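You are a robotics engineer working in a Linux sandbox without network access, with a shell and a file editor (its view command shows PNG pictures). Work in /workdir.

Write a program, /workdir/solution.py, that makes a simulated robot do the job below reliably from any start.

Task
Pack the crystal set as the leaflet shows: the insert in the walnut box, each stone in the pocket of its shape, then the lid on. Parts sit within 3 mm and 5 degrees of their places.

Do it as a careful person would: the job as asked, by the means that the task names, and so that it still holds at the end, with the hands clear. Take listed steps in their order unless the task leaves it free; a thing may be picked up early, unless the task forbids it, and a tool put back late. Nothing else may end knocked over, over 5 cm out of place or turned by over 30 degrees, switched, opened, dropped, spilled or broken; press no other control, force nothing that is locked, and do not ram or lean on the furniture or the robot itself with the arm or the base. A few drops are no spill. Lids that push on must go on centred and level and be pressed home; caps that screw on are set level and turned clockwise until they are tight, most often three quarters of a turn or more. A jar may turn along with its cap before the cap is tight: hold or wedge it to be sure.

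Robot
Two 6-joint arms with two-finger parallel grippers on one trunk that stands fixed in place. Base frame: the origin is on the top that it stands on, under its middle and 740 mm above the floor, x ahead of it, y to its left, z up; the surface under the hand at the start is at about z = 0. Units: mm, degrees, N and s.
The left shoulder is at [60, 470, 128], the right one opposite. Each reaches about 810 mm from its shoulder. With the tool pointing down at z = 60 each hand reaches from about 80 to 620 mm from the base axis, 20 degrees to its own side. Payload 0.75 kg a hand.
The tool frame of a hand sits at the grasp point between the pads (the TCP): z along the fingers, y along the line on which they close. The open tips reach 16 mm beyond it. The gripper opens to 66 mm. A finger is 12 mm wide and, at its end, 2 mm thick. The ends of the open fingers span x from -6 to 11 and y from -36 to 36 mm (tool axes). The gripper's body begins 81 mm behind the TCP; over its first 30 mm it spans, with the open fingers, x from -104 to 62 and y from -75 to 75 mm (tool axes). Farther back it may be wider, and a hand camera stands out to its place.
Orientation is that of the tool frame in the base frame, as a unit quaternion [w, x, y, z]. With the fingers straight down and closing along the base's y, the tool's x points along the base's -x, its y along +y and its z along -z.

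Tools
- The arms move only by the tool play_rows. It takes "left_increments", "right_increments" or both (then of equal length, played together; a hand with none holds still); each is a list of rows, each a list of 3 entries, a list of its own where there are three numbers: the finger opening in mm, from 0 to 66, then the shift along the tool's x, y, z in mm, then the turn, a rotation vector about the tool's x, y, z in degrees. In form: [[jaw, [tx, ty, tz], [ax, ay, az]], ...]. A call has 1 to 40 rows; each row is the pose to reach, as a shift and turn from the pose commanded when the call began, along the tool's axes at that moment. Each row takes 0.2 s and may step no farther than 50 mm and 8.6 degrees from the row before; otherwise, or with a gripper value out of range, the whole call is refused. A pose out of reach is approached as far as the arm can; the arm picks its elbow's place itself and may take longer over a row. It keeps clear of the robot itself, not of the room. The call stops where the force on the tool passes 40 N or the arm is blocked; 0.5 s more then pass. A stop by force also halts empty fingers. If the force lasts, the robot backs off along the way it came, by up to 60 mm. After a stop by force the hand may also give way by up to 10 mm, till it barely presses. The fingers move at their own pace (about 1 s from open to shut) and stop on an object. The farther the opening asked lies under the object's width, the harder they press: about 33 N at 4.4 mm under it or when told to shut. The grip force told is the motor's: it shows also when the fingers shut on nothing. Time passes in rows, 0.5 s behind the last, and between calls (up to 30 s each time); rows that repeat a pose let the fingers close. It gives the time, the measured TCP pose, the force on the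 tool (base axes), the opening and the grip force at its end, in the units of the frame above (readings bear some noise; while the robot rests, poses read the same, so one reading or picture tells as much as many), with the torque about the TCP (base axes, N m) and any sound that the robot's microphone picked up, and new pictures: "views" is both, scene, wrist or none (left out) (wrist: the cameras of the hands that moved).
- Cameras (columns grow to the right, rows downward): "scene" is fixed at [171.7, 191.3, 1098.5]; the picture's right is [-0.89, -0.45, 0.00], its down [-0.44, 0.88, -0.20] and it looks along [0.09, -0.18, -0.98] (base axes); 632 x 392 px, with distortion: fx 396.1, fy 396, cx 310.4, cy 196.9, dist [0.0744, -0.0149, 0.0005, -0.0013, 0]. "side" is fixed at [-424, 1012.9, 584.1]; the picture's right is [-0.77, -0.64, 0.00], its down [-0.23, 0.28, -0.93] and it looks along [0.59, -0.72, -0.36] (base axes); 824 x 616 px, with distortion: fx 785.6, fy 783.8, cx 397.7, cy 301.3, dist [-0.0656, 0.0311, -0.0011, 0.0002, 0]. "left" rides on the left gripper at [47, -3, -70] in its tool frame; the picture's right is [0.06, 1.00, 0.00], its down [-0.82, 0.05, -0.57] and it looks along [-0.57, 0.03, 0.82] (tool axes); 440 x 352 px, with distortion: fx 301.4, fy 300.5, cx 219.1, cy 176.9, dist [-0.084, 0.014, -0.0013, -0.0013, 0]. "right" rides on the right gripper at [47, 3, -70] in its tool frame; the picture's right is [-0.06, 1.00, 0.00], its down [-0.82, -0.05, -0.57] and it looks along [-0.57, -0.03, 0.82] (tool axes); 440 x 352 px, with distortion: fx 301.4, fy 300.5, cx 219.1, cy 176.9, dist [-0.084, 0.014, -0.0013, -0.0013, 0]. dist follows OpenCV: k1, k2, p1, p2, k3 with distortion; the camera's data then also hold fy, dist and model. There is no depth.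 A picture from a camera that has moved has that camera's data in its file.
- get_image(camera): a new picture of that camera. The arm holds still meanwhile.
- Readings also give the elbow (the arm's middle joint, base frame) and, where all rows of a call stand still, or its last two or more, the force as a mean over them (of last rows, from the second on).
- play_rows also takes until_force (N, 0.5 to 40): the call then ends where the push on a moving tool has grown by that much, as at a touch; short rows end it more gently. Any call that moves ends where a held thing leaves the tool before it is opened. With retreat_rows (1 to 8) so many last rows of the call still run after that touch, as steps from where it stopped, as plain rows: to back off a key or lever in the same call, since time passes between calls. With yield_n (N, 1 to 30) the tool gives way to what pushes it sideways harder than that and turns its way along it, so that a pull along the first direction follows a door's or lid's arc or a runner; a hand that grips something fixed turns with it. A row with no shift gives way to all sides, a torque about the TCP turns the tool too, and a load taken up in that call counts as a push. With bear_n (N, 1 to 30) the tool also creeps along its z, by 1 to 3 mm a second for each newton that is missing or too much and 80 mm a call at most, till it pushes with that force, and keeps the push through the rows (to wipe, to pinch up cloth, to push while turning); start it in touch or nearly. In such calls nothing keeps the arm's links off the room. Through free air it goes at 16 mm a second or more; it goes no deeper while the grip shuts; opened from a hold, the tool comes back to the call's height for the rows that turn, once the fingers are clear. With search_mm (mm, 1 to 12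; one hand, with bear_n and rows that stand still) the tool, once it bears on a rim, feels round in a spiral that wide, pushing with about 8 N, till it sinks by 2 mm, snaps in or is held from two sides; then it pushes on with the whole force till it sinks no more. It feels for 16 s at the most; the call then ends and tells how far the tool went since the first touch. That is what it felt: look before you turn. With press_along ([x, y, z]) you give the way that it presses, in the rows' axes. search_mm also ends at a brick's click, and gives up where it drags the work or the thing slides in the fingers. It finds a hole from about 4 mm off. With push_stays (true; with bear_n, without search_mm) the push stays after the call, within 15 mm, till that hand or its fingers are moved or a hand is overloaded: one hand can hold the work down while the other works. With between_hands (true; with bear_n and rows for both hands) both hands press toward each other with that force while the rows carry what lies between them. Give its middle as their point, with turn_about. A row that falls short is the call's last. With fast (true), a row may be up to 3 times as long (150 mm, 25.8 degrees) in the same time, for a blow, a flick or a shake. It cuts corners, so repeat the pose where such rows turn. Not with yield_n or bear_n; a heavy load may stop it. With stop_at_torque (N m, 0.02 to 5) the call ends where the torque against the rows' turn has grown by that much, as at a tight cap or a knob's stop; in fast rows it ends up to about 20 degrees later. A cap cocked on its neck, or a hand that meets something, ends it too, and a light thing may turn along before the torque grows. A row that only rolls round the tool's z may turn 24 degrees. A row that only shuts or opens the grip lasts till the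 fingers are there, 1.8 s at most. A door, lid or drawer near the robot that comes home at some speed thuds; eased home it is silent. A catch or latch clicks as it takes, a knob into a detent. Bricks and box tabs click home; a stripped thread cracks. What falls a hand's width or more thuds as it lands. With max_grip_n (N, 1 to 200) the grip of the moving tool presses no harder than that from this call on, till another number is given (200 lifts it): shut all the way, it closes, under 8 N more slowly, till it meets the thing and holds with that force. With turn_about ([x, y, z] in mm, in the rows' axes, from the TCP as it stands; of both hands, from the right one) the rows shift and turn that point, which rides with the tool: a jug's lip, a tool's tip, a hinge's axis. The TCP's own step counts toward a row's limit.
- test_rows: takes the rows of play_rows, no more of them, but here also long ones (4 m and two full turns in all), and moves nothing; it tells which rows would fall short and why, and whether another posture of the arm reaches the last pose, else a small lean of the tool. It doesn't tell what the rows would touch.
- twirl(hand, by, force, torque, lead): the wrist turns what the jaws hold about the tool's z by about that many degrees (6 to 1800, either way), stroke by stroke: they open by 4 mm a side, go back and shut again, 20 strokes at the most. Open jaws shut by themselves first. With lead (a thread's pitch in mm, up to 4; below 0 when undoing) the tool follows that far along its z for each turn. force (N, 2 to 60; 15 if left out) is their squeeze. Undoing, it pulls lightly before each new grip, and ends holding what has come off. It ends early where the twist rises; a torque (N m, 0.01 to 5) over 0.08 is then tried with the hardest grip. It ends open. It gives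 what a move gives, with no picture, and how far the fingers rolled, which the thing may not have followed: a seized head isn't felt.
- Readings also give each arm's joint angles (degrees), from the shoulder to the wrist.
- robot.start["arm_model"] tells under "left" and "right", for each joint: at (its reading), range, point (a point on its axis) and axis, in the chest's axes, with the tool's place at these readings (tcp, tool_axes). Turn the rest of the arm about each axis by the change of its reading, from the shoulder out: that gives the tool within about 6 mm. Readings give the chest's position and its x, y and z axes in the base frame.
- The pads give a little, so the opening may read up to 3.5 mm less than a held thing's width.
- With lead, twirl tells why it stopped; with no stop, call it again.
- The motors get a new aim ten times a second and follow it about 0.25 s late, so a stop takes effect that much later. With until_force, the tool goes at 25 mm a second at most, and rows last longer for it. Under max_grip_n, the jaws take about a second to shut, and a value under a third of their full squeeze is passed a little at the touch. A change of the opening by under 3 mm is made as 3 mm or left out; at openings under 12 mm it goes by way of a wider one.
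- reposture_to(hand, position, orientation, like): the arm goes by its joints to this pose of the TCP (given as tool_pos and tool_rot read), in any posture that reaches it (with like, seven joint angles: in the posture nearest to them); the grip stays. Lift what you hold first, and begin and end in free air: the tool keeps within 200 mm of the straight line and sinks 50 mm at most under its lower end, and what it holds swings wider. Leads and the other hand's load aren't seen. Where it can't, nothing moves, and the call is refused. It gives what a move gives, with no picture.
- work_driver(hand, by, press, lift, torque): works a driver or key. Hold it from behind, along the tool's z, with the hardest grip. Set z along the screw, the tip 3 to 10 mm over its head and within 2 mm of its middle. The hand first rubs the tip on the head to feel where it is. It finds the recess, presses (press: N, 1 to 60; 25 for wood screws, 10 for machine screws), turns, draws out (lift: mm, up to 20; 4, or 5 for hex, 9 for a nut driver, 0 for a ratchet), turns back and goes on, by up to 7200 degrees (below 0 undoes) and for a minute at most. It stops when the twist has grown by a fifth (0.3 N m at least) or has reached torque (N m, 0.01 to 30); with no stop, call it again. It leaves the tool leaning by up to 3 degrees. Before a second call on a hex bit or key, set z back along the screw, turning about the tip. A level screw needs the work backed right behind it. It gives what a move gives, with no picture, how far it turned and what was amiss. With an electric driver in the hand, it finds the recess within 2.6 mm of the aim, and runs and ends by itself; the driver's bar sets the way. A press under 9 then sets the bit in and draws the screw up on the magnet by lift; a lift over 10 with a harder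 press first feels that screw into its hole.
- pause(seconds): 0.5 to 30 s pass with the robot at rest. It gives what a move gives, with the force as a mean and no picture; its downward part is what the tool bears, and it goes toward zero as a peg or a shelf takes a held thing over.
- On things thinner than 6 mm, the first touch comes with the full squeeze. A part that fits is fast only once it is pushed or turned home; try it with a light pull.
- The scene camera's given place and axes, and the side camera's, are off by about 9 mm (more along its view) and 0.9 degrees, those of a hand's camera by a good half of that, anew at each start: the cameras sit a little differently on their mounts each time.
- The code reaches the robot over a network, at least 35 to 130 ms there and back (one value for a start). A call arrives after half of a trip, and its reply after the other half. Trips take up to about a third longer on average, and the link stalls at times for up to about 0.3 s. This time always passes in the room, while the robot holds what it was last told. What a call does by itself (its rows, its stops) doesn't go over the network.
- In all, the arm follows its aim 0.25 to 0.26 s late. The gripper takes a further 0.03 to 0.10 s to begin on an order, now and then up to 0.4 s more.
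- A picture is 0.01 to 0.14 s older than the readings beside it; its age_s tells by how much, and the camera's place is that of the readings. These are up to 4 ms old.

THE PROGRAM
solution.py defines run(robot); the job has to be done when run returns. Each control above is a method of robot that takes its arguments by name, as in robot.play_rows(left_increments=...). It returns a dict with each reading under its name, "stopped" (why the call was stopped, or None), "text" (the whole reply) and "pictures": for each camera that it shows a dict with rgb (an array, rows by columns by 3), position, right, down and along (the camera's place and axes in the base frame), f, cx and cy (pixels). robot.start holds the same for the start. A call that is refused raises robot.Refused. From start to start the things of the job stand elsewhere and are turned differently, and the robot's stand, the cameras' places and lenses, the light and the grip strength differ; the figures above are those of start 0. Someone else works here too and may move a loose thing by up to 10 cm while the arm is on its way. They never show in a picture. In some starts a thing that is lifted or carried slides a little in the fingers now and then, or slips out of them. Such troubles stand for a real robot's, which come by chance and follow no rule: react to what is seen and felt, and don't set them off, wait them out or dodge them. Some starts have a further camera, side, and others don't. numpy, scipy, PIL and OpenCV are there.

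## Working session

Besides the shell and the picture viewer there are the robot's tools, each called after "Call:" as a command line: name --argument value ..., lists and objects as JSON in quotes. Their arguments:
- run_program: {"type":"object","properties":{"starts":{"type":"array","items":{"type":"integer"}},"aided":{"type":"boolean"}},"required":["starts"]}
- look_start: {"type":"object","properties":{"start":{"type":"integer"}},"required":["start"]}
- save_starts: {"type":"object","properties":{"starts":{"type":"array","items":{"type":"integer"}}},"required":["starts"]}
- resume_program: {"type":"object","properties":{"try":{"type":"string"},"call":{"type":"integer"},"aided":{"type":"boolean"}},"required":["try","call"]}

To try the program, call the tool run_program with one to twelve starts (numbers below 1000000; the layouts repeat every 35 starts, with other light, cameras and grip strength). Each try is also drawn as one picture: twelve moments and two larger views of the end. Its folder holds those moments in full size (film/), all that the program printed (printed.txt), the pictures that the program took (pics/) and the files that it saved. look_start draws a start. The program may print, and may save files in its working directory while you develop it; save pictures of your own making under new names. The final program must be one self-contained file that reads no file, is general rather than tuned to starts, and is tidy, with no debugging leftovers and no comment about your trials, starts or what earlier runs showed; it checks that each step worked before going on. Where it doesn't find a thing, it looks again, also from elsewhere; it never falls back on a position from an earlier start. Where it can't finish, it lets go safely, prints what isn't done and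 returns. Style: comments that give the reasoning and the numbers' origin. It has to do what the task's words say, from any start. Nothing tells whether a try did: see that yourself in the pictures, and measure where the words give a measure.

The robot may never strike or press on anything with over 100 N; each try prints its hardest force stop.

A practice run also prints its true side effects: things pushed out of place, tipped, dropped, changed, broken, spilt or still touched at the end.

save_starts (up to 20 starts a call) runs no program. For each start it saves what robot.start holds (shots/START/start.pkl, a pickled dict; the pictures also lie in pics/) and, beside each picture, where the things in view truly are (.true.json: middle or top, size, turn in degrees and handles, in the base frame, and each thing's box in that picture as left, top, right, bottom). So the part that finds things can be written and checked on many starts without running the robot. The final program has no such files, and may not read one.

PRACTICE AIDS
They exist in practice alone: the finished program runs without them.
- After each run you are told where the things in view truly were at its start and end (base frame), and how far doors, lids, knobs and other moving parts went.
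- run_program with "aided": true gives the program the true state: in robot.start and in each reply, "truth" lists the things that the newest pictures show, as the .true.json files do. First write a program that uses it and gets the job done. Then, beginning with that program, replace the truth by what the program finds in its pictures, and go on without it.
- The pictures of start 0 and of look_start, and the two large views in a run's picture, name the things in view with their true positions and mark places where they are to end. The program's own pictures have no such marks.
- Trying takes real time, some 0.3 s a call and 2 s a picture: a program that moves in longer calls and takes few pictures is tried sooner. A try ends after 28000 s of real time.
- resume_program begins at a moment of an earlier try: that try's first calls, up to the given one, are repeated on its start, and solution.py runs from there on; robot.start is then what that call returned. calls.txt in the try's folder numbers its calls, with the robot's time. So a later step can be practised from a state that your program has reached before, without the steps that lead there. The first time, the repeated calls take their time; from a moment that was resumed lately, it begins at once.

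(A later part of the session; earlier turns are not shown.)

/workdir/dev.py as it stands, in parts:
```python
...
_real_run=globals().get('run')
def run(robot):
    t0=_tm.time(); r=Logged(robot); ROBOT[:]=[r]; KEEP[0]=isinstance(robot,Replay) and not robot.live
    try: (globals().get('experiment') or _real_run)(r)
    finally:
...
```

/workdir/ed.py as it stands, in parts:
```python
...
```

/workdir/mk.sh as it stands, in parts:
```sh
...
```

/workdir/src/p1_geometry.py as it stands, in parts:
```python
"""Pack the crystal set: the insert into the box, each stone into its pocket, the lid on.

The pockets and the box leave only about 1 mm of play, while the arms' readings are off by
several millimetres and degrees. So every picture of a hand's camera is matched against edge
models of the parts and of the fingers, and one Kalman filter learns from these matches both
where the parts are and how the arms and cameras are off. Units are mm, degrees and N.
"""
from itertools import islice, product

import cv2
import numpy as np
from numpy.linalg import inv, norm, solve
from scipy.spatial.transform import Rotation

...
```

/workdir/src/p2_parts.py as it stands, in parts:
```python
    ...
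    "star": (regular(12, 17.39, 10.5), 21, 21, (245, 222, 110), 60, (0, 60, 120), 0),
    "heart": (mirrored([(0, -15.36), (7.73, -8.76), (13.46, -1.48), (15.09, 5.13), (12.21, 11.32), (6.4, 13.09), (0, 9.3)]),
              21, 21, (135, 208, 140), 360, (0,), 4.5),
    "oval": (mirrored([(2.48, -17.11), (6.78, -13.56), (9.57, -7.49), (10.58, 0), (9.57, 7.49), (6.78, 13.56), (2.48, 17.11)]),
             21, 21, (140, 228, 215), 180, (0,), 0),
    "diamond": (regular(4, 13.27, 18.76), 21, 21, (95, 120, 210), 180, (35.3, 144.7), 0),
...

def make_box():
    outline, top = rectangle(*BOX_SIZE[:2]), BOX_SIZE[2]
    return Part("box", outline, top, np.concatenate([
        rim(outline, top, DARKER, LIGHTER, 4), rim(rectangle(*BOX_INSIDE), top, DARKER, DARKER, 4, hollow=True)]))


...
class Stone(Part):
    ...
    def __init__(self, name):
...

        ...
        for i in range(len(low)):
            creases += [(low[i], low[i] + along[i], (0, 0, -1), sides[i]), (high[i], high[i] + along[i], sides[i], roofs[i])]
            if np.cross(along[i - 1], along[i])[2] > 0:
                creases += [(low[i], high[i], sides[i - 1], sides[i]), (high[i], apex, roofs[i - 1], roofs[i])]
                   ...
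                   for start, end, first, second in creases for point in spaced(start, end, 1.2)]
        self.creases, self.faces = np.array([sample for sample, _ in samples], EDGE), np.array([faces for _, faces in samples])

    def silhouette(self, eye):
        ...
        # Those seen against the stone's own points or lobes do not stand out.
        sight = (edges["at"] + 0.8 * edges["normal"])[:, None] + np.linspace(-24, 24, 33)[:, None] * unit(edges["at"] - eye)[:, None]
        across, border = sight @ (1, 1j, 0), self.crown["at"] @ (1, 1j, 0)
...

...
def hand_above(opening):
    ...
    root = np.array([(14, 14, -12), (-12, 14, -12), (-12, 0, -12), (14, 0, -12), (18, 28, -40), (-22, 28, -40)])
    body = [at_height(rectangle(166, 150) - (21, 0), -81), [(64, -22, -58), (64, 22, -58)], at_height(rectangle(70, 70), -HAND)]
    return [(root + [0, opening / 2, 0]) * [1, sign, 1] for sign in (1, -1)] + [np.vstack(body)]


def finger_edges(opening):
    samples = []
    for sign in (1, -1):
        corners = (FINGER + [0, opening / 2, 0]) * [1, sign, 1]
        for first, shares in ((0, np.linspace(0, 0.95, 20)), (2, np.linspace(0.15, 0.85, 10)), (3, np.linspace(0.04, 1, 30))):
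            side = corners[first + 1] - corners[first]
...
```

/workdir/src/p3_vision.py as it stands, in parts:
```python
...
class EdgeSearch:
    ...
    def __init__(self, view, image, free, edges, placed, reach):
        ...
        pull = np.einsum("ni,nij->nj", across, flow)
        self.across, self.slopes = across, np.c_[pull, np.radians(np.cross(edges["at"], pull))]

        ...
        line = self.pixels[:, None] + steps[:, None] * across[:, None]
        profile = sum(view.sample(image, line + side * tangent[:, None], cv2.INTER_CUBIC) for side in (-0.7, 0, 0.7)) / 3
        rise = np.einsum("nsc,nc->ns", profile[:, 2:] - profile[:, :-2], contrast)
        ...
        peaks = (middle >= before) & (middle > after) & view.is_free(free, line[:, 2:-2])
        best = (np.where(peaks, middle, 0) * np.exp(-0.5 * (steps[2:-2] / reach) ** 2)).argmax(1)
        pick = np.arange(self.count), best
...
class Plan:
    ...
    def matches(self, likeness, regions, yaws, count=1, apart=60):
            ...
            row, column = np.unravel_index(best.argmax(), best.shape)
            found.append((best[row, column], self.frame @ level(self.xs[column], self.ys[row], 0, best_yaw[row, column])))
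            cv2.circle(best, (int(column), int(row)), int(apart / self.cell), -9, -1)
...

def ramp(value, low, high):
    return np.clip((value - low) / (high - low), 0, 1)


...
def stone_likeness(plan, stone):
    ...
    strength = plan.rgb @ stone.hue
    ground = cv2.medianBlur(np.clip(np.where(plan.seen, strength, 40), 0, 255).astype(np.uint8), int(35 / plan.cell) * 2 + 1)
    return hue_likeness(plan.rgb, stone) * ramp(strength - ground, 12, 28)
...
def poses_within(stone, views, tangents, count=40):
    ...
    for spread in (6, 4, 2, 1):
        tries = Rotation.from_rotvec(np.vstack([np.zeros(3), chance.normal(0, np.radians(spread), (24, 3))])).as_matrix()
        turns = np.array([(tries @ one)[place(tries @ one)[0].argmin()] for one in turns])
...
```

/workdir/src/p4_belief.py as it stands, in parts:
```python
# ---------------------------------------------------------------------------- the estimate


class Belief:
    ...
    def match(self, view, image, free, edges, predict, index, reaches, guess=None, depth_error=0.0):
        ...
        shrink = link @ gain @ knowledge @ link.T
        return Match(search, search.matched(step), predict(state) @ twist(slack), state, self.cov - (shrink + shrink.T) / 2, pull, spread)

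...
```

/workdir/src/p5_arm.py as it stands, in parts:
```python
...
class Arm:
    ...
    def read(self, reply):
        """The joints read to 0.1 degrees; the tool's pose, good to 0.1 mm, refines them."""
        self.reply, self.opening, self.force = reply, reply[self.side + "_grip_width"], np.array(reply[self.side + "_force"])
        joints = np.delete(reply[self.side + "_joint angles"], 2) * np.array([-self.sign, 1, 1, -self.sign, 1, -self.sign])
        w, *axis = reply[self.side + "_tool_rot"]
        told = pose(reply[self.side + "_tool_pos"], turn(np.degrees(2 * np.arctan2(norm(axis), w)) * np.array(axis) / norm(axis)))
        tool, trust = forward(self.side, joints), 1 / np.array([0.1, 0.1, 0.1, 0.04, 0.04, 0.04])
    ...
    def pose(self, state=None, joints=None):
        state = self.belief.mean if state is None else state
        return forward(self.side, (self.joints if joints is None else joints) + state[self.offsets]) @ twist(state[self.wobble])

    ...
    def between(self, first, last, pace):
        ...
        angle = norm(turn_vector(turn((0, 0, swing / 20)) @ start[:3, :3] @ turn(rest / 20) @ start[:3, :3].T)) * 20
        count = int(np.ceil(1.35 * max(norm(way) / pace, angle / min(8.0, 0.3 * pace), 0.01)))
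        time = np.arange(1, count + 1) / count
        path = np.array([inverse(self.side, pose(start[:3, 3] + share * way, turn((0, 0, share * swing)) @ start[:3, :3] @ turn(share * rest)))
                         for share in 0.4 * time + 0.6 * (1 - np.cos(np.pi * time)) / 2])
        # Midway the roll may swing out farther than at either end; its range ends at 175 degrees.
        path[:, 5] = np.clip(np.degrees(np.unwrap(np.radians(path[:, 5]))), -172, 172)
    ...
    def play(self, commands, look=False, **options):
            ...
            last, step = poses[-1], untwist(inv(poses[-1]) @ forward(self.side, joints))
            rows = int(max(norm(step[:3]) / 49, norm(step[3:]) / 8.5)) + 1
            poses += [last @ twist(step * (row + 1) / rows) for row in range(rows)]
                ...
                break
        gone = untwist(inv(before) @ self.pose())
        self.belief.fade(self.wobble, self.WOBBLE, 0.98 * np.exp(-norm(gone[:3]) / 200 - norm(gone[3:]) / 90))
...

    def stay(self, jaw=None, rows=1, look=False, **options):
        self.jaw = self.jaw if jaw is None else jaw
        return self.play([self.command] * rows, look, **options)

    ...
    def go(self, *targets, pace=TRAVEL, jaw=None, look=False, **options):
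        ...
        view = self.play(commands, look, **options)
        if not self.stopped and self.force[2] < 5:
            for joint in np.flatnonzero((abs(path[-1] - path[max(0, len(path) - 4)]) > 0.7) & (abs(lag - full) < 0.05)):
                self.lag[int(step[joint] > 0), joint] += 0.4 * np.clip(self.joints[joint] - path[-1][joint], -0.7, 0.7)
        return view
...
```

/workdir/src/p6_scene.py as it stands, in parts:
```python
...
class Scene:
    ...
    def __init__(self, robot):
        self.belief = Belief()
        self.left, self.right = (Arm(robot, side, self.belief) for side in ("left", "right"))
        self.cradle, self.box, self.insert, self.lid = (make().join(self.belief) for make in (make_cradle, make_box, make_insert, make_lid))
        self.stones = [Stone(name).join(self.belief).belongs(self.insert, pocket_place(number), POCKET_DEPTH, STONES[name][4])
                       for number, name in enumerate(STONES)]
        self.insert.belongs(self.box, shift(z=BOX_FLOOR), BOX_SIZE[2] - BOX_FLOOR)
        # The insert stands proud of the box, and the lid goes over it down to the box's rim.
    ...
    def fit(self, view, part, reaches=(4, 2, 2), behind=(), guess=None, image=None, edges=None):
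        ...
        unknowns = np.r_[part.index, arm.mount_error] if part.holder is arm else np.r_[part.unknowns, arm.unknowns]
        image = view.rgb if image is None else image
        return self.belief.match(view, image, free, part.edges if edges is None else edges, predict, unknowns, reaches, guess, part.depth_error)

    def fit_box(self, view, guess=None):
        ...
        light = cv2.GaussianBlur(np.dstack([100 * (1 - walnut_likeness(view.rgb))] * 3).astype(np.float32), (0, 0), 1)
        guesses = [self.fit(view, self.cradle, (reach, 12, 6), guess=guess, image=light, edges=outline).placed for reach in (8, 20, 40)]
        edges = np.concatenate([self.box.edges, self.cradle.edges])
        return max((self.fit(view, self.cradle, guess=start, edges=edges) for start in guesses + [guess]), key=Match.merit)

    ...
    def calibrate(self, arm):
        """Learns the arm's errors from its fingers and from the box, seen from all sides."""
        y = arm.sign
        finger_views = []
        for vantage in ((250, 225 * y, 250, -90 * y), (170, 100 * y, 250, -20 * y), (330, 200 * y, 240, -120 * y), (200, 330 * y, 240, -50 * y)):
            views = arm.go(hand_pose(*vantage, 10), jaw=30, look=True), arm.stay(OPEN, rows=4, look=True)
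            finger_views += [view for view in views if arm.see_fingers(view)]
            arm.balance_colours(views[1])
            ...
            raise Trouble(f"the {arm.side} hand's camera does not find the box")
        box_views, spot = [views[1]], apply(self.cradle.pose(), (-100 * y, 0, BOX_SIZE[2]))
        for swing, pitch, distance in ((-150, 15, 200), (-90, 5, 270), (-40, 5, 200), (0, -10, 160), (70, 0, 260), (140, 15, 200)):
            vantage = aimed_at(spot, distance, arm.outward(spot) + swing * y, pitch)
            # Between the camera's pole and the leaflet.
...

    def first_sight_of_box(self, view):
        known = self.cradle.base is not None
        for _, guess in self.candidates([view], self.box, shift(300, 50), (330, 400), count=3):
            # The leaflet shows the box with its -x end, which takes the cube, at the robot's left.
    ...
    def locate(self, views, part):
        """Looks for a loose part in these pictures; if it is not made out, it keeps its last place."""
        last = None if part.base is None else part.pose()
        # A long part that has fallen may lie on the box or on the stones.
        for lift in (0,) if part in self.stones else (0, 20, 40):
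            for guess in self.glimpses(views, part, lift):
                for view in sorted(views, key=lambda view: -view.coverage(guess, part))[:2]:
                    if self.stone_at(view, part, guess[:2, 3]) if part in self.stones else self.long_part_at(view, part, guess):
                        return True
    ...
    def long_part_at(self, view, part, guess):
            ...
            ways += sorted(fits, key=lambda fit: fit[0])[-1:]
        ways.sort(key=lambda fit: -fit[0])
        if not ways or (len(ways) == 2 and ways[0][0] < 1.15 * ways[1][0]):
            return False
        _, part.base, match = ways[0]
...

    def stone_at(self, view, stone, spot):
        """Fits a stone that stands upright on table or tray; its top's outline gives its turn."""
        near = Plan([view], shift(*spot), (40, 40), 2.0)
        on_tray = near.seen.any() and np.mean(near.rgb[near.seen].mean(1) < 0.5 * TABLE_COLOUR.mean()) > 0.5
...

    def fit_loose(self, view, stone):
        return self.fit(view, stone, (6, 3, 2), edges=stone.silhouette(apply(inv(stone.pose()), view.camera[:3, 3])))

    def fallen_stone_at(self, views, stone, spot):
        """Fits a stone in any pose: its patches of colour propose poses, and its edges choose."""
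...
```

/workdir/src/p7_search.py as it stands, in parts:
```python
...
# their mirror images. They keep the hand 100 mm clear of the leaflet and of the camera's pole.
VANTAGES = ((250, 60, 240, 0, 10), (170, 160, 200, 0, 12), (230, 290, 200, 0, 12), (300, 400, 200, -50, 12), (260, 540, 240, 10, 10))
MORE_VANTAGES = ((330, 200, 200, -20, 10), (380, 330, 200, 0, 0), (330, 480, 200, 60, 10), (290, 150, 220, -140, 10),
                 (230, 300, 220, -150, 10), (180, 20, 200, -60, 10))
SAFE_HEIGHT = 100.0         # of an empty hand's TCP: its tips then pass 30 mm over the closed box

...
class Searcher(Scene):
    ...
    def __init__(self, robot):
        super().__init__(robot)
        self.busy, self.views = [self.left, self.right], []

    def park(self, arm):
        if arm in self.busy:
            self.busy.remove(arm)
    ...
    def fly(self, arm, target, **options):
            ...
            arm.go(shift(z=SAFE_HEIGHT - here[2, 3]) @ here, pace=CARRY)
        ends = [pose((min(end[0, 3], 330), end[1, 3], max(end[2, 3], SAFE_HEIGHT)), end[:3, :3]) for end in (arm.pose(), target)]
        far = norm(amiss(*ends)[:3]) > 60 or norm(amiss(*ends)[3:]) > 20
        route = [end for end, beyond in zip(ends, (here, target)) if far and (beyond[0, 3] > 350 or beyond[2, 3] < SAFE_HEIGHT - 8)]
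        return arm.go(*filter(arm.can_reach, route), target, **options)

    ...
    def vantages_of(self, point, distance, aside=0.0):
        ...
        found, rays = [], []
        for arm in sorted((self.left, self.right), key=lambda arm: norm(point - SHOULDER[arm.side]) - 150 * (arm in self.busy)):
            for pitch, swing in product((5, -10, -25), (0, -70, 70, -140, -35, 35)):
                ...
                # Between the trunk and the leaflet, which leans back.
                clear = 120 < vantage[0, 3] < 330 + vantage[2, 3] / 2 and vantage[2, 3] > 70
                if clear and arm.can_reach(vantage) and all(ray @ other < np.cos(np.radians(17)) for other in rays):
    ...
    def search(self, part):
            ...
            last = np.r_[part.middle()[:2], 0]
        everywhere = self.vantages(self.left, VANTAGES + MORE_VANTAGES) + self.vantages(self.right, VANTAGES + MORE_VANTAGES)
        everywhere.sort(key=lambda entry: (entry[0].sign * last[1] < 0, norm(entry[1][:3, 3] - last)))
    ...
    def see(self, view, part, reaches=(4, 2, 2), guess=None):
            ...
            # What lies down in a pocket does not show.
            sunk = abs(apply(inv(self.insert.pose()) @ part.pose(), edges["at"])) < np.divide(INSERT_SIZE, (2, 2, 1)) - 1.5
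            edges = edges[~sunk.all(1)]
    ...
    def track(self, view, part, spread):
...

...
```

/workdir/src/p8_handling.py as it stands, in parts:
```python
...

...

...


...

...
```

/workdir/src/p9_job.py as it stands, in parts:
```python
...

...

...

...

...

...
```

```bash
cd /workdir && diff -r src src_old4 && cat > tidy1.py <<'EOF'
from ed import *
# ---- p1
between(P1,'"""Pack the crystal set','from itertools','''"""Pack the crystal set: the insert into the box, each stone into its pocket, the lid on.

The pockets and the box leave only about 1 mm of play, while the arms' readings are off by
several millimetres and degrees. So every picture of a hand's camera is matched against edge
models of the parts and of the fingers, and one Kalman filter learns from these matches both
where the parts are and how the arms and cameras are off.

The file builds up in layers: geometry, the parts' models, picture processing, the filter and
one arm's motion; then Scene (measures parts), Searcher (moves the cameras about), Handler
(grips, carries and seats) and Job (order of work and recovery). Units are mm, degrees and N;
a pose is a 4 x 4 matrix, and a spread is one sigma of its three shifts and three turns.
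"""
''')
# ---- p2
sub(P2,'''    "heart": (mirrored([(0, -15.36), (7.73, -8.76), (13.46, -1.48), (15.09, 5.13), (12.21, 11.32), (6.4, 13.09), (0, 9.3)]),
              21, 21,''','''    "heart": (mirrored([(0, -15.36), (7.73, -8.76), (13.46, -1.48), (15.09, 5.13), (12.21, 11.32), (6.4, 13.09),
                        (0, 9.3)]),
              21, 21,''')
sub(P2,'''(10.58, 0), (9.57, 7.49), (6.78, 13.56), (2.48, 17.11)]),''','''(10.58, 0), (9.57, 7.49), (6.78, 13.56),
                       (2.48, 17.11)]),''')
sub(P2,'''            creases += [(low[i], low[i] + along[i], (0, 0, -1), sides[i]), (high[i], high[i] + along[i], sides[i], roofs[i])]''',
'''            creases += [(low[i], low[i] + along[i], (0, 0, -1), sides[i]),
                        (high[i], high[i] + along[i], sides[i], roofs[i])]''')
sub(P2,'''        self.creases, self.faces = np.array([sample for sample, _ in samples], EDGE), np.array([faces for _, faces in samples])''',
'''        self.creases = np.array([sample for sample, _ in samples], EDGE)
        self.faces = np.array([faces for _, faces in samples])''')
sub(P2,'''        sight = (edges["at"] + 0.8 * edges["normal"])[:, None] + np.linspace(-24, 24, 33)[:, None] * unit(edges["at"] - eye)[:, None]''',
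'''        beside, rays = edges["at"] + 0.8 * edges["normal"], unit(edges["at"] - eye)
        sight = beside[:, None] + np.linspace(-24, 24, 33)[:, None] * rays[:, None]''')
sub(P2,'''[(64, -22, -58), (64, 22, -58)], at_height(rectangle(70, 70), -HAND)]''','''[(64, -22, -58), (64, 22, -58)],
            at_height(rectangle(70, 70), -HAND)]''')
sub(P2,'''def finger_edges(opening):
    samples = []
''','''def finger_edges(opening):
    """Edge samples along three sides of each finger, as the hand's camera sees them."""
    sides = (0, np.linspace(0, 0.95, 20)), (2, np.linspace(0.15, 0.85, 10)), (3, np.linspace(0.04, 1, 30))
    samples = []
''')
sub(P2,'''for first, shares in ((0, np.linspace(0, 0.95, 20)), (2, np.linspace(0.15, 0.85, 10)), (3, np.linspace(0.04, 1, 30))):''','''for first, shares in sides:''')
sub(P2,'''def make_box():
''','''def make_box():
    """Walnut is darker than cradle and table, and the box's inside lies in shade."""
''')
# ---- p3
sub(P3,'''        profile = sum(view.sample(image, line + side * tangent[:, None], cv2.INTER_CUBIC) for side in (-0.7, 0, 0.7)) / 3''',
'''        # Three parallel lines are averaged against the grain.
        profile = sum(view.sample(image, line + side * tangent[:, None], cv2.INTER_CUBIC)
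                      for side in (-0.7, 0, 0.7)) / 3''')
sub(P3,'''        best = (np.where(peaks''','''        # The strongest rise wins, a near one rather than a far one; a parabola places it between the steps.
        best = (np.where(peaks''')
sub(P3,'''        self.across, self.slopes = across, np.c_''','''        # How far each sample moves across its edge, in pixels, for a unit shift or turn of the model.
        self.slopes = np.c_''')
sub(P3,'''            found.append((best[row, column], self.frame @ level(self.xs[column], self.ys[row], 0, best_yaw[row, column])))''',
'''            place = level(self.xs[column], self.ys[row], 0, best_yaw[row, column])
            found.append((best[row, column], self.frame @ place))''')
sub(P3,'''    ground = cv2.medianBlur(np.clip(np.where(plan.seen, strength, 40), 0, 255).astype(np.uint8), int(35 / plan.cell) * 2 + 1)''',
'''    filled = np.clip(np.where(plan.seen, strength, 40), 0, 255).astype(np.uint8)
    ground = cv2.medianBlur(filled, int(35 / plan.cell) * 2 + 1)''')
sub(P3,'''        tries = Rotation.from_rotvec(np.vstack([np.zeros(3), chance.normal(0, np.radians(spread), (24, 3))])).as_matrix()''',
'''        steps = np.vstack([np.zeros(3), chance.normal(0, np.radians(spread), (24, 3))])
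        tries = Rotation.from_rotvec(steps).as_matrix()''')
sub(P3,'''    chance = np.random.default_rng(0)
    turns = Rot''','''    # One of 8000 random turns lies within about 10 degrees of any turn; the best are then refined.
    chance = np.random.default_rng(0)
    turns = Rot''')
sub(P3,'''def ramp(value, low, high):
''','''def ramp(value, low, high):
    """A soft threshold: 0 at low and 1 at high, in either order."""
''')
# ---- p4
sub(P4,'''# ---------------------------------------------------------------------------- the estimate''','''

# ---------------------------------------------------------------------------- the estimate''')
sub(P4,'''        return Match(search, search.matched(step), predict(state) @ twist(slack), state, self.cov - (shrink + shrink.T) / 2, pull, spread)''',
'''        cov = self.cov - (shrink + shrink.T) / 2
        return Match(search, search.matched(step), predict(state) @ twist(slack), state, cov, pull, spread)''')
# ---- p5
sub(P5,'''        self.reply, self.opening, self.force = reply, reply[self.side + "_grip_width"], np.array(reply[self.side + "_force"])
        joints = np.delete(reply[self.side + "_joint angles"], 2) * np.array([-self.sign, 1, 1, -self.sign, 1, -self.sign])
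''','''        self.reply, self.opening = reply, reply[self.side + "_grip_width"]
        self.force = np.array(reply[self.side + "_force"])
        # The third of the seven readings is no joint of these arms; the two arms count their rolls opposite ways.
        signs = np.array([-self.sign, 1, 1, -self.sign, 1, -self.sign])
        joints = np.delete(reply[self.side + "_joint angles"], 2) * signs
''')
sub(P5,'''        told = pose(reply[self.side + "_tool_pos"], turn(np.degrees(2 * np.arctan2(norm(axis), w)) * np.array(axis) / norm(axis)))''',
'''        angle = np.degrees(2 * np.arctan2(norm(axis), w))
        told = pose(reply[self.side + "_tool_pos"], turn(angle * np.array(axis) / norm(axis)))''')
sub(P5,'''        return forward(self.side, (self.joints if joints is None else joints) + state[self.offsets]) @ twist(state[self.wobble])''',
'''        joints = self.joints if joints is None else joints
        return forward(self.side, joints + state[self.offsets]) @ twist(state[self.wobble])''')
sub(P5,'''        path = np.array([inverse(self.side, pose(start[:3, 3] + share * way, turn((0, 0, share * swing)) @ start[:3, :3] @ turn(share * rest)))
                         for share in 0.4 * time + 0.6 * (1 - np.cos(np.pi * time)) / 2])
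''','''        poses = (pose(start[:3, 3] + share * way, turn((0, 0, share * swing)) @ start[:3, :3] @ turn(share * rest))
                 for share in 0.4 * time + 0.6 * (1 - np.cos(np.pi * time)) / 2)
        path = np.array([inverse(self.side, one) for one in poses])
''')
sub(P5,'''        count = int(np.ceil(1.35''','''        # With the soft start and end, the middle runs 1.35 times as fast as the mean.
        count = int(np.ceil(1.35''')
sub(P5,'''            rows = int(max(norm(step[:3]) / 49, norm(step[3:]) / 8.5)) + 1''','''            rows = int(max(norm(step[:3]) / 49, norm(step[3:]) / 8.5)) + 1      # a row's limits: 50 mm, 8.6 degrees''')
sub(P5,'''        gone = untwist(inv(before)''','''        # The wobble is a new one after about 200 mm of travel or a quarter turn.
        gone = untwist(inv(before)''')
sub(P5,'''        if not self.stopped and self.force[2] < 5:
''','''        if not self.stopped and self.force[2] < 5:
            # In free air, what a joint falls short of after a steady turn is the error of its lag.
''')
sub(P5,'''    def stay(self, jaw=None, rows=1, look=False, **options):
''','''    def stay(self, jaw=None, rows=1, look=False, **options):
        """Holds the command, to move the fingers or to look."""
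''')
# ---- p6
sub(P6,'''        self.cradle, self.box, self.insert, self.lid = (make().join(self.belief) for make in (make_cradle, make_box, make_insert, make_lid))
        self.stones = [Stone(name).join(self.belief).belongs(self.insert, pocket_place(number), POCKET_DEPTH, STONES[name][4])
                       for number, name in enumerate(STONES)]
''','''        self.cradle, self.box = make_cradle().join(self.belief), make_box().join(self.belief)
        self.insert, self.lid = make_insert().join(self.belief), make_lid().join(self.belief)
        self.stones = [Stone(name).join(self.belief) for name in STONES]
        for number, stone in enumerate(self.stones):
            stone.belongs(self.insert, pocket_place(number), POCKET_DEPTH, STONES[stone.name][4])
''')
sub(P6,'''        image = view.rgb if image is None else image
        return self.belief.match(view, image, free, part.edges if edges is None else edges, predict, unknowns, reaches, guess, part.depth_error)''',
'''        image, edges = view.rgb if image is None else image, part.edges if edges is None else edges
        return self.belief.match(view, image, free, edges, predict, unknowns, reaches, guess, part.depth_error)''')
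sub(P6,'''        guesses = [self.fit(view, self.cradle, (reach, 12, 6), guess=guess, image=light, edges=outline).placed for reach in (8, 20, 40)]''',
'''        guesses = [self.fit(view, self.cradle, (reach, 12, 6), guess=guess, image=light, edges=outline).placed
                   for reach in (8, 20, 40)]''')
sub(P6,'''        return max((self.fit(view, self.cradle, guess=start, edges=edges) for start in guesses + [guess]), key=Match.merit)''',
'''        fits = (self.fit(view, self.cradle, guess=start, edges=edges) for start in guesses + [guess])
        return max(fits, key=Match.merit)''')
sub(P6,'''        y = arm.sign
        finger_views = []
        for vantage in ((250, 225 * y, 250, -90 * y), (170, 100 * y, 250, -20 * y), (330, 200 * y, 240, -120 * y), (200, 330 * y, 240, -50 * y)):
            views = arm.go(hand_pose(*vantage, 10), jaw=30, look=True), arm.stay(OPEN, rows=4, look=True)
''','''        sign, finger_views = arm.sign, []
        # From these (x, y, z, yaw) the camera takes in the table's middle; two openings fix its mount.
        for x, y, z, yaw in ((250, 225, 250, -90), (170, 100, 250, -20), (330, 200, 240, -120), (200, 330, 240, -50)):
            vantage = hand_pose(x, y * sign, z, yaw * sign, 10)
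            views = arm.go(vantage, jaw=30, look=True), arm.stay(OPEN, rows=4, look=True)
''')
sub(P6,'''apply(self.cradle.pose(), (-100 * y, 0, BOX_SIZE[2]))
        for swing, pitch, distance in ((-150, 15, 200), (-90, 5, 270), (-40, 5, 200), (0, -10, 160), (70, 0, 260), (140, 15, 200)):
            vantage = aimed_at(spot, distance, arm.outward(spot) + swing * y, pitch)''',
'''apply(self.cradle.pose(), (-100 * sign, 0, BOX_SIZE[2]))
        # Swinging the hand through most of its roll tells the wrist's errors from the camera's.
        circuit = (-150, 15, 200), (-90, 5, 270), (-40, 5, 200), (0, -10, 160), (70, 0, 260), (140, 15, 200)
        for swing, pitch, distance in circuit:
            vantage = aimed_at(spot, distance, arm.outward(spot) + swing * sign, pitch)''')
sub(P6,'''    def first_sight_of_box(self, view):
''','''    def first_sight_of_box(self, view):
        """Seeks the box all over the table, as the arm's errors are not known yet; tells if it fits."""
''')
sub(P6,'''        last = None if part.base is None else part.pose()
''','''        last = None if part.base is None else part.pose()
        made_out = self.stone_at if part in self.stones else self.long_part_at
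''')
sub(P6,'''if self.stone_at(view, part, guess[:2, 3]) if part in self.stones else self.long_part_at(view, part, guess):''','''if made_out(view, part, guess):''')
sub(P6,'''    def stone_at(self, view, stone, spot):
        """Fits a stone that stands upright on table or tray; its top's outline gives its turn."""
''','''    def stone_at(self, view, stone, glimpse):
        """Fits a stone that stands upright on table or tray; its top's outline gives its turn."""
        spot = glimpse[:2, 3]
''')
sub(P6,'''        ways.sort(key=lambda fit: -fit[0])
''','''        ways.sort(key=lambda fit: -fit[0])
        # Only the pockets or the label tell the two ends apart, so one way round must clearly win.
''')
sub(P6,'''    def fit_loose(self, view, stone):
        return self.fit(view, stone, (6, 3, 2), edges=stone.silhouette(apply(inv(stone.pose()), view.camera[:3, 3])))
''','''    def fit_loose(self, view, stone):
        """Matches a stone's silhouette, whichever way up it lies."""
        return self.fit(view, stone, (6, 3, 2), edges=stone.silhouette(apply(inv(stone.pose()), view.camera[:3, 3])))
''')
# ---- p7
sub(P7,'''(300, 400, 200, -50, 12), (260, 540, 240, 10, 10))''','''(300, 400, 200, -50, 12),
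            (260, 540, 240, 10, 10))''')
sub(P7,'''SAFE_HEIGHT = 100.0 ''','''TURN_LIMIT = 330            # the x up to which a low hand can turn without its body reaching the leaflet
SAFE_HEIGHT = 100.0 ''')
sub(P7,'''        ends = [pose((min(end[0, 3], 330), end[1, 3], max(end[2, 3], SAFE_HEIGHT)), end[:3, :3]) for end in (arm.pose(), target)]''',
'''        ends = [pose((min(end[0, 3], TURN_LIMIT), end[1, 3], max(end[2, 3], SAFE_HEIGHT)), end[:3, :3])
                for end in (arm.pose(), target)]''')
sub(P7,'''        route = [end for end, beyond in zip(ends, (here, target)) if far and (beyond[0, 3] > 350 or beyond[2, 3] < SAFE_HEIGHT - 8)]''',
'''        route = [end for end, beyond in zip(ends, (here, target))
                 if far and (beyond[0, 3] > TURN_LIMIT + 20 or beyond[2, 3] < SAFE_HEIGHT - 8)]''')
sub(P7,'''        for arm in sorted((self.left, self.right), key=lambda arm: norm(point - SHOULDER[arm.side]) - 150 * (arm in self.busy)):''',
'''        for arm in sorted(self.arms, key=lambda arm: norm(point - SHOULDER[arm.side]) - 150 * (arm in self.busy)):''')
sub(P7,'''vantage[0, 3] < 330 + vantage''','''vantage[0, 3] < TURN_LIMIT + vantage''')
sub(P7,'''        self.busy, self.views = [self.left, self.right], []

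    def park(self, arm):
''','''        self.busy, self.views = list(self.arms), []

    def park(self, arm):
        """Draws a hand back to its own side, out of the other's way."""
''')
sub(P6,'''        self.left, self.right = (Arm(robot, side, self.belief) for side in ("left", "right"))''',
'''        self.arms = self.left, self.right = [Arm(robot, side, self.belief) for side in ("left", "right")]''')
sub(P7,'''        everywhere = self.vantages(self.left, VANTAGES + MORE_VANTAGES) + self.vantages(self.right, VANTAGES + MORE_VANTAGES)''',
'''        everywhere = [entry for arm in self.arms for entry in self.vantages(arm, VANTAGES + MORE_VANTAGES)]''')
sub(P7,'''            sunk = abs(apply(inv(self.insert.pose()) @ part.pose(), edges["at"])) < np.divide(INSERT_SIZE, (2, 2, 1)) - 1.5
            edges = edges[~sunk.all(1)]''','''            points = apply(inv(self.insert.pose()) @ part.pose(), edges["at"])
            edges = edges[~(abs(points) < np.divide(INSERT_SIZE, (2, 2, 1)) - 1.5).all(1)]''')
sub(P7,'''        return self.trust(view, self.see(view, part)) or self.trust(view, self.see(view, part, (10, 5, 2, 2)), share=0.7)''',
'''        # A wider search meets more stray edges, so more of its samples have to agree.
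        return (self.trust(view, self.see(view, part))
                or self.trust(view, self.see(view, part, (10, 5, 2, 2)), share=0.7))''')
sub(P7,'''        uppermost = next(part for part in (self.lid, self.insert, self.box) if part is self.box or part.holder is part.host)''',
'''        uppermost = next((part for part in (self.lid, self.insert) if part.holder is part.host), self.box)''')
sub(P7,'''                fits = [self.see(view, part, (8, 4, 2, 2), inv(view.camera) @ part.host.pose() @ guess) for guess in guesses]''',
'''                host = inv(view.camera) @ part.host.pose()
                fits = [self.see(view, part, (8, 4, 2, 2), host @ guess) for guess in guesses]''')
sub(P7,'''        spread = (2, 2, 2.5, *np.minimum''','''        # It may sit 2 mm aside or 2.5 mm high, as a whole or at one end.
        spread = (2, 2, 2.5, *np.minimum''')
# ---- p8
sub(P8,'''            spots = [(0, part.grip_y, z - part.pointed, line + 90, cost) for line in part.grip_lines for z, cost in ((8.5, 0), (12, 3))]''',
'''            spots = [(0, part.grip_y, z - part.pointed, line + 90, cost)
                     for line in part.grip_lines for z, cost in ((8.5, 0), (12, 3))]''')
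sub(P8,'''        own, (*roots, housing) = apply(place, part.corners), (apply(place @ grip, piece) for piece in hand_above(opening))
''','''        own = apply(place, part.corners)
        *roots, housing = (apply(place @ grip, piece) for piece in hand_above(opening))
''')
sub(P8,'''                gaps += [gap(piece[piece[:, 2] < top + 5], body) - 5 for piece in roots + [housing] if piece[:, 2].min() < top + 5]''',
'''                # Only the fingertips are modelled closely; the rest of the hand gets 5 mm more room.
                gaps += [gap(piece[piece[:, 2] < top + 5], body) - 5
                         for piece in roots + [housing] if piece[:, 2].min() < top + 5]''')
sub(P8,'''        clear = ((part.body() - apply(hand, (FINGER_MIDDLE, 0, FINGER_TIP))) @ up).max() + (4 if part.height > part.top else 9)''',
'''        # The last look from above has the tips 9 mm over the part; a point fits between them.
        tips = apply(hand, (FINGER_MIDDLE, 0, FINGER_TIP))
        clear = ((part.body() - tips) @ up).max() + (4 if part.height > part.top else 9)''')
sub(P8,'''        height = 13 + max(other.body()[:, 2].max() for other in self.parts + [self.box] if other is not part and other.base is not None)''',
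'''        height = 13 + max(other.body()[:, 2].max()
                          for other in self.parts + [self.box] if other is not part and other.base is not None)''')
sub(P8,'''        if part in self.stones and start[0, 3] > 350:       # the hand turns only once it is clear of the leaflet
            route = [shifted(start, 330, start[1, 3])]''','''        if part in self.stones and start[0, 3] > TURN_LIMIT + 20:
            route = [shifted(start, TURN_LIMIT, start[1, 3])]''')
sub(P8,'''            step = np.r_[extra(error[:2], 0.35, 1.5), -np.clip((wanted - push) / STIFFNESS, -1.5, min(2.5, height - lowest + 0.5)), 0, 0,
                         0.7 * extra(error[5:], np.degrees(0.3 / part.outline.max()), 0.5)]
            if push > wanted - TOUCH and not inside:
                tries += 1''','''            down = np.clip((wanted - push) / STIFFNESS, -1.5, min(2.5, height - lowest + 0.5))
            # Errors under a third of the play are left alone, in the middle and at the part's ends.
            step = np.r_[extra(error[:2], 0.35, 1.5), -down, 0, 0,
                         0.7 * extra(error[5:], np.degrees(0.3 / part.outline.max()), 0.5)]
            if push > wanted - TOUCH and not inside:
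                # On the rim: once this spot has been reached, the next is tried.
                tries += 1''')
sub(P8,'''            elif height > depth + 0.5 and push < TOUCH:
''','''            elif height > depth + 0.5 and push < TOUCH:
                # In the air: the part is levelled, the force zeroed, and the descent waits for the aim.
''')
sub(P8,'''            elif height < depth - 1.5:
''','''            elif height < depth - 1.5:
                # In the opening: its walls guide the part now.
''')
sub(P8,'''        spots = [grip_pose(x, 0, (2 * part.height + part.top) / 3, yaw, pitch) for pitch in (0, -10, 10, -20, 20) for yaw in (0, 180)]
        arm, spot = min(product((self.left, self.right), spots),
                        key=lambda way: self.cost(way[0], part, way[1], place) + 10 * lean(way[1]) - 20 * (way[0] in self.busy))
''','''        spots = [grip_pose(x, 0, (2 * part.height + part.top) / 3, yaw, pitch)
                 for pitch in (0, -10, 10, -20, 20) for yaw in (0, 180)]

        def awkwardness(arm, spot):
            return self.cost(arm, part, spot, place) + 10 * lean(spot) - 20 * (arm in self.busy)

        arm, spot = min(product(self.arms, spots), key=lambda way: awkwardness(*way))
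''')
sub(P8,'''        part.put(shift(*amiss(arm.pose(), hand)[:2], max(0.0, off[2])) @ level(*top[:2, 3], place[2, 3], heading(top)), np.full(6, 2.0))''',
'''        # The part has gone along with the fingertips, but no deeper than its place.
        moved = shift(*amiss(arm.pose(), hand)[:2], max(0.0, off[2]))
        part.put(moved @ level(*top[:2, 3], place[2, 3], heading(top)), np.full(6, 2.0))''')
sub(P8,'''        for clearance in (16, 7):
            self.track_box(self.carry(arm, part, shift(z=part.depth + clearance) @ part.host.pose() @ place, pace=SLOW, look=True))''',
'''        # Each of these pictures shows the part and its place together, so the arm's errors drop out.
        for clearance in (16, 7):
            above = shift(z=part.depth + clearance) @ part.host.pose() @ place
            self.track_box(self.carry(arm, part, above, pace=SLOW, look=True))''')
sub(P8,'''        for arm in (self.left, self.right):''','''        for arm in self.arms:''')
sub(P8,'''        return 4 * crowding + lean(hand) / 2''','''        # A millimetre too little room weighs as much as 8 degrees of lean or a third of a turn of roll.
        return 4 * crowding + lean(hand) / 2''')
sub(P8,'''        """Centres the hand over a pose and lets it down in steps too short to push hard on anything."""''',
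'''        """Centres the hand over a pose and lets it down; returns the height that is left.

        A step of 6 mm can push with only 15 N on whatever it meets.
        """''')
sub(P8,'''            slope = off[2, 0]''','''            slope = off[2, 0]''')
sub(P8,'''            # Stones drop in by themselves; insert and lid are tight, and are pressed at least once.
''','''            # Stones drop in by themselves; insert and lid are tight, and are pressed at least once.
            # The limits on the height stay under the 3 mm that the task allows.
''')
sub(P8,'''TRUNK = regular(12, 45)''','''TRUNK = regular(12, 45)     # the robot's own column, seen from above''')
sub(P8,'''def lean(hand):
''','''def lean(hand):
    """Angle between the fingers and straight down."""
''')
# ---- p9
sub(P9,'''                    plans += [(cost + onward[0][0], *rest) for cost, *rest in self.plans(part, part.pose(), [place], grips)]''',
'''                    plans += [(cost + onward[0][0], *rest)
                              for cost, *rest in self.plans(part, part.pose(), [place], grips)]''')
sub(P9,'''        if arm not in (self.left, self.right):''','''        if arm not in self.arms:''')
sub(P9,'''ATTEMPTS = 12''','''ATTEMPTS = 12               # moves for one part; one that is dropped, stood up and handed on takes four''')
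sub(P9,'''    def goals(self, part):
''','''    def goals(self, part):
        """The poses in which a part fits its place."""
''')
sub(P9,'''    def pack(self, part, known):
''','''    def pack(self, part, known):
        """Works on one part till it is seen in its place; known tells whether its pose is up to date."""
''')
sub(P9,'''def run(robot):
''','''def run(robot):
    """Does the job; where it cannot, it puts down what it holds and says what is left."""
''')
EOF
python tidy1.py && ./mk.sh src/p*.py && python chk.py u && awk 'length>120{print FILENAME":"FNR": "length": "$0}' src/p*.py; grep -n "\.across\|stone_at\b" src/p*.py dev.py; cat rp.py
```

```text
check ok 1839 lines
unused run
check ok 1839 lines
src/p6_scene.py:156:        made_out = self.stone_at if part in self.stones else self.long_part_at
src/p6_scene.py:186:    def stone_at(self, view, stone, glimpse):
src/p6_scene.py:207:    def fallen_stone_at(self, views, stone, spot):
src/p7_search.py:127:        return met and part in self.stones and self.fallen_stone_at(views, part, spot)
import sys,glob,os
sys.path.insert(0,'/workdir')
def load(*extra):
    g={}; exec(compile(''.join(open(f).read() for f in sorted(glob.glob('/workdir/src/p*.py'))+['/workdir/dev.py']+list(extra)),'prog','exec'),g); return g
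def rundir(n): return glob.glob('/workdir/runs/%s*'%n)[0]
def replay(n,*extra,own=False,echo=False):
    if own: g={}; exec(compile(open(rundir(n)+'/solution.py').read(),'prog','exec'),g)
    else: g=load(*extra)
    g['ECHO']=echo
    g["JOBS"]=J=[]; init=g["Job"].__init__
    def keep(s,r): J.append(s); init(s,r)
    g["Job"].__init__=keep
    try: g['run'](g['Replay'](rundir(n)+'/log.pkl'))
    except EOFError as e: print('replay ended',e)
    return g
```

```bash
cd /workdir && sed -n 1,200p dev.py | grep -n "class Replay" -A32; ls runs | tail -30; free -m; nproc
```

```text
17:class Replay:
18-    class Refused(Exception): pass
19-    def __init__(s,path,live=None,upto=10**9): s.log=_pk.load(open(path,'rb')); s.start=s.log[0][2]; s.k=0; s.live=live; s.upto=upto
20-    def __getattr__(s,n):
21-        def f(**k):
22-            s.k+=1
23-            if s.k>s.upto: return getattr(s.live,n)(**k)
24-            if s.k>=len(s.log): raise EOFError
25-            r=s.log[s.k][2]
26-            if s.log[s.k][0]!=n or ('views' in k and k['views']!=s.log[s.k][1].get('views')): raise EOFError('diverged at %d'%s.k)
27-            return r
28-        return f
29-FITS=[]; KEEP=[True]
30-_match=Belief.match
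31-def _logged_match(self,view,image,free,edges,predict,index,reaches,*a):
32-    m=_match(self,view,image,free,edges,predict,index,reaches,*a); m.view=view; m.free=free
33-    m.name=getattr(CUR[0],'name','fingers'); CUR[0]=None; m.call=len(ROBOT[0].log)-1 if ROBOT else -1
34-    d=untwist(inv(predict(self.mean))@predict(m.mean))
35-    note(f'   fit{len(FITS)} c{m.call} {view.arm.side[0]} {m.name} n={m.count} sh={m.share:.2f}/{m.support:.2f} su={m.surprise:.1f}',d); FITS.append(m if KEEP[0] else None); return m
36-Belief.match=_logged_match
37-CUR=[None];ROBOT=[]
38-_fit=Scene.fit
39-def _logged_fit(self,view,part,*a,**k): CUR[0]=part; return _fit(self,view,part,*a,**k)
40-Scene.fit=_logged_fit
41-def picture(m,scale=2):
42-    im=(255*(np.clip(m.view.rgb[:,:,::-1],0,255)/255.)**.8*(0.75+.25*m.free[...,None])).astype(np.uint8); im=cv2.resize(im,None,fx=scale,fy=scale,interpolation=cv2.INTER_CUBIC)
43-    if m.search.count:
44-        for u,g in zip((m.search.pixels+.5)*scale-.5,m.matched): cv2.circle(im,(int(round(u[0])),int(round(u[1]))),1,(0,255,0) if g else (0,0,255),-1)
45-    cv2.putText(im,f'{FITS.index(m)} c{m.call} {m.name} {m.count} {m.share:.2f}/{m.support:.2f}',(3,14),0,.5,(255,255,0),1,cv2.LINE_AA); return im
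46-_real_run=globals().get('run')
47-def run(robot):
48-    t0=_tm.time(); r=Logged(robot); ROBOT[:]=[r]; KEEP[0]=isinstance(robot,Replay) and not robot.live
49-    try: (globals().get('experiment') or _real_run)(r)
021_start15
021_start18
021_start19
022_start15
022_start20
023_start20
024_start21
024_start22
024_start23
024_start24
024_start26
024_start27
024_start28
024_start50
025_start22
025_start27
025_start64
025_start65
025_start66
025_start67
026_start43
026_start51
026_start52
026_start60
026_start68
026_start69
027_start35
027_start37
027_start39
027_start44
               total        used        free      shared  buff/cache   available
Mem:            3984         365        3478          13         372        3619
Swap:              0           0           0
2
```

```bash
cd /workdir && cat > same.py <<'EOF'
"""same.py SRC RUN: replay a logged run with SRC's program; print a digest of the commands and their distance from the logged ones"""
import sys,glob,hashlib,pickle,numpy as np
src,run=sys.argv[1:3]
g={}; exec(compile(''.join(open(f).read() for f in sorted(glob.glob(f'/workdir/{src}/p*.py'))),'prog','exec'),g)
log=pickle.load(open(glob.glob(f'/workdir/runs/{run}*')[0]+'/log.pkl','rb')); h=hashlib.md5(); worst=[0]
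class R:
    class Refused(Exception): pass
    start=log[0][2]; k=0
    def __getattr__(s,n):
        def f(**k):
            s.k+=1
            if s.k>=len(log): raise EOFError('end')
            if log[s.k][0]!=n or k.get('views')!=log[s.k][1].get('views'): raise EOFError('diverged')
            h.update(repr(k).encode()); return log[s.k][2]
        return f
r=R()
try: g['run'](r)
except EOFError as e: print(e)
print(src,run,r.k,'of',len(log)-1,h.hexdigest())
EOF
ls -d runs/020* runs/023*; for r in 026_start43 026_start60 023_start20; do (python same.py src $r | tail -2) & (python same.py src_old4 $r | tail -2); wait; done
```

```text
runs/020_start10
runs/020_start12
runs/023_start20
The set is packed.
src 026_start43 353 of 353 41aaf93d938d241f8439d9ef4c5d5b17
The set is packed.
src_old4 026_start43 353 of 353 41aaf93d938d241f8439d9ef4c5d5b17
The set is packed.
src_old4 026_start60 397 of 397 bf6bc2abfedc710e1784de46bb899c95
The set is packed.
src 026_start60 397 of 397 bf6bc2abfedc710e1784de46bb899c95
diverged
src_old4 023_start20 225 of 474 f4b0ecb3445f6a53935e7b77f21a3262
diverged
src 023_start20 225 of 474 f4b0ecb3445f6a53935e7b77f21a3262
```

```bash
cd /workdir && rm -rf src_old5 && cp -r src src_old5 && ./mk.sh src/p*.py && grep -n -i "truth\|open(\|pickle\|imwrite\|print(\|trial\|start [0-9]\|import " solution.py; md5sum solution.py; cp solution.py final1.py
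```

```text
check ok 1839 lines
13:from itertools import islice, product
15:import cv2
16:import numpy as np
17:from numpy.linalg import inv, norm, solve
18:from scipy.spatial.transform import Rotation
1021:        """Goes over all pictures again: the first fits were linearised degrees from the truth."""
1780:                print(f"{mishap} while it is put back")
1806:                print(f"{mishap}; looking again")
1833:        print("The set is packed.")
1837:        print(f"Stopped: {trouble}. Not packed: {', '.join(part.name for part in job.parts if not part.packed)}.")
4161e9866c29622a63efaea874dd8632  solution.py
```

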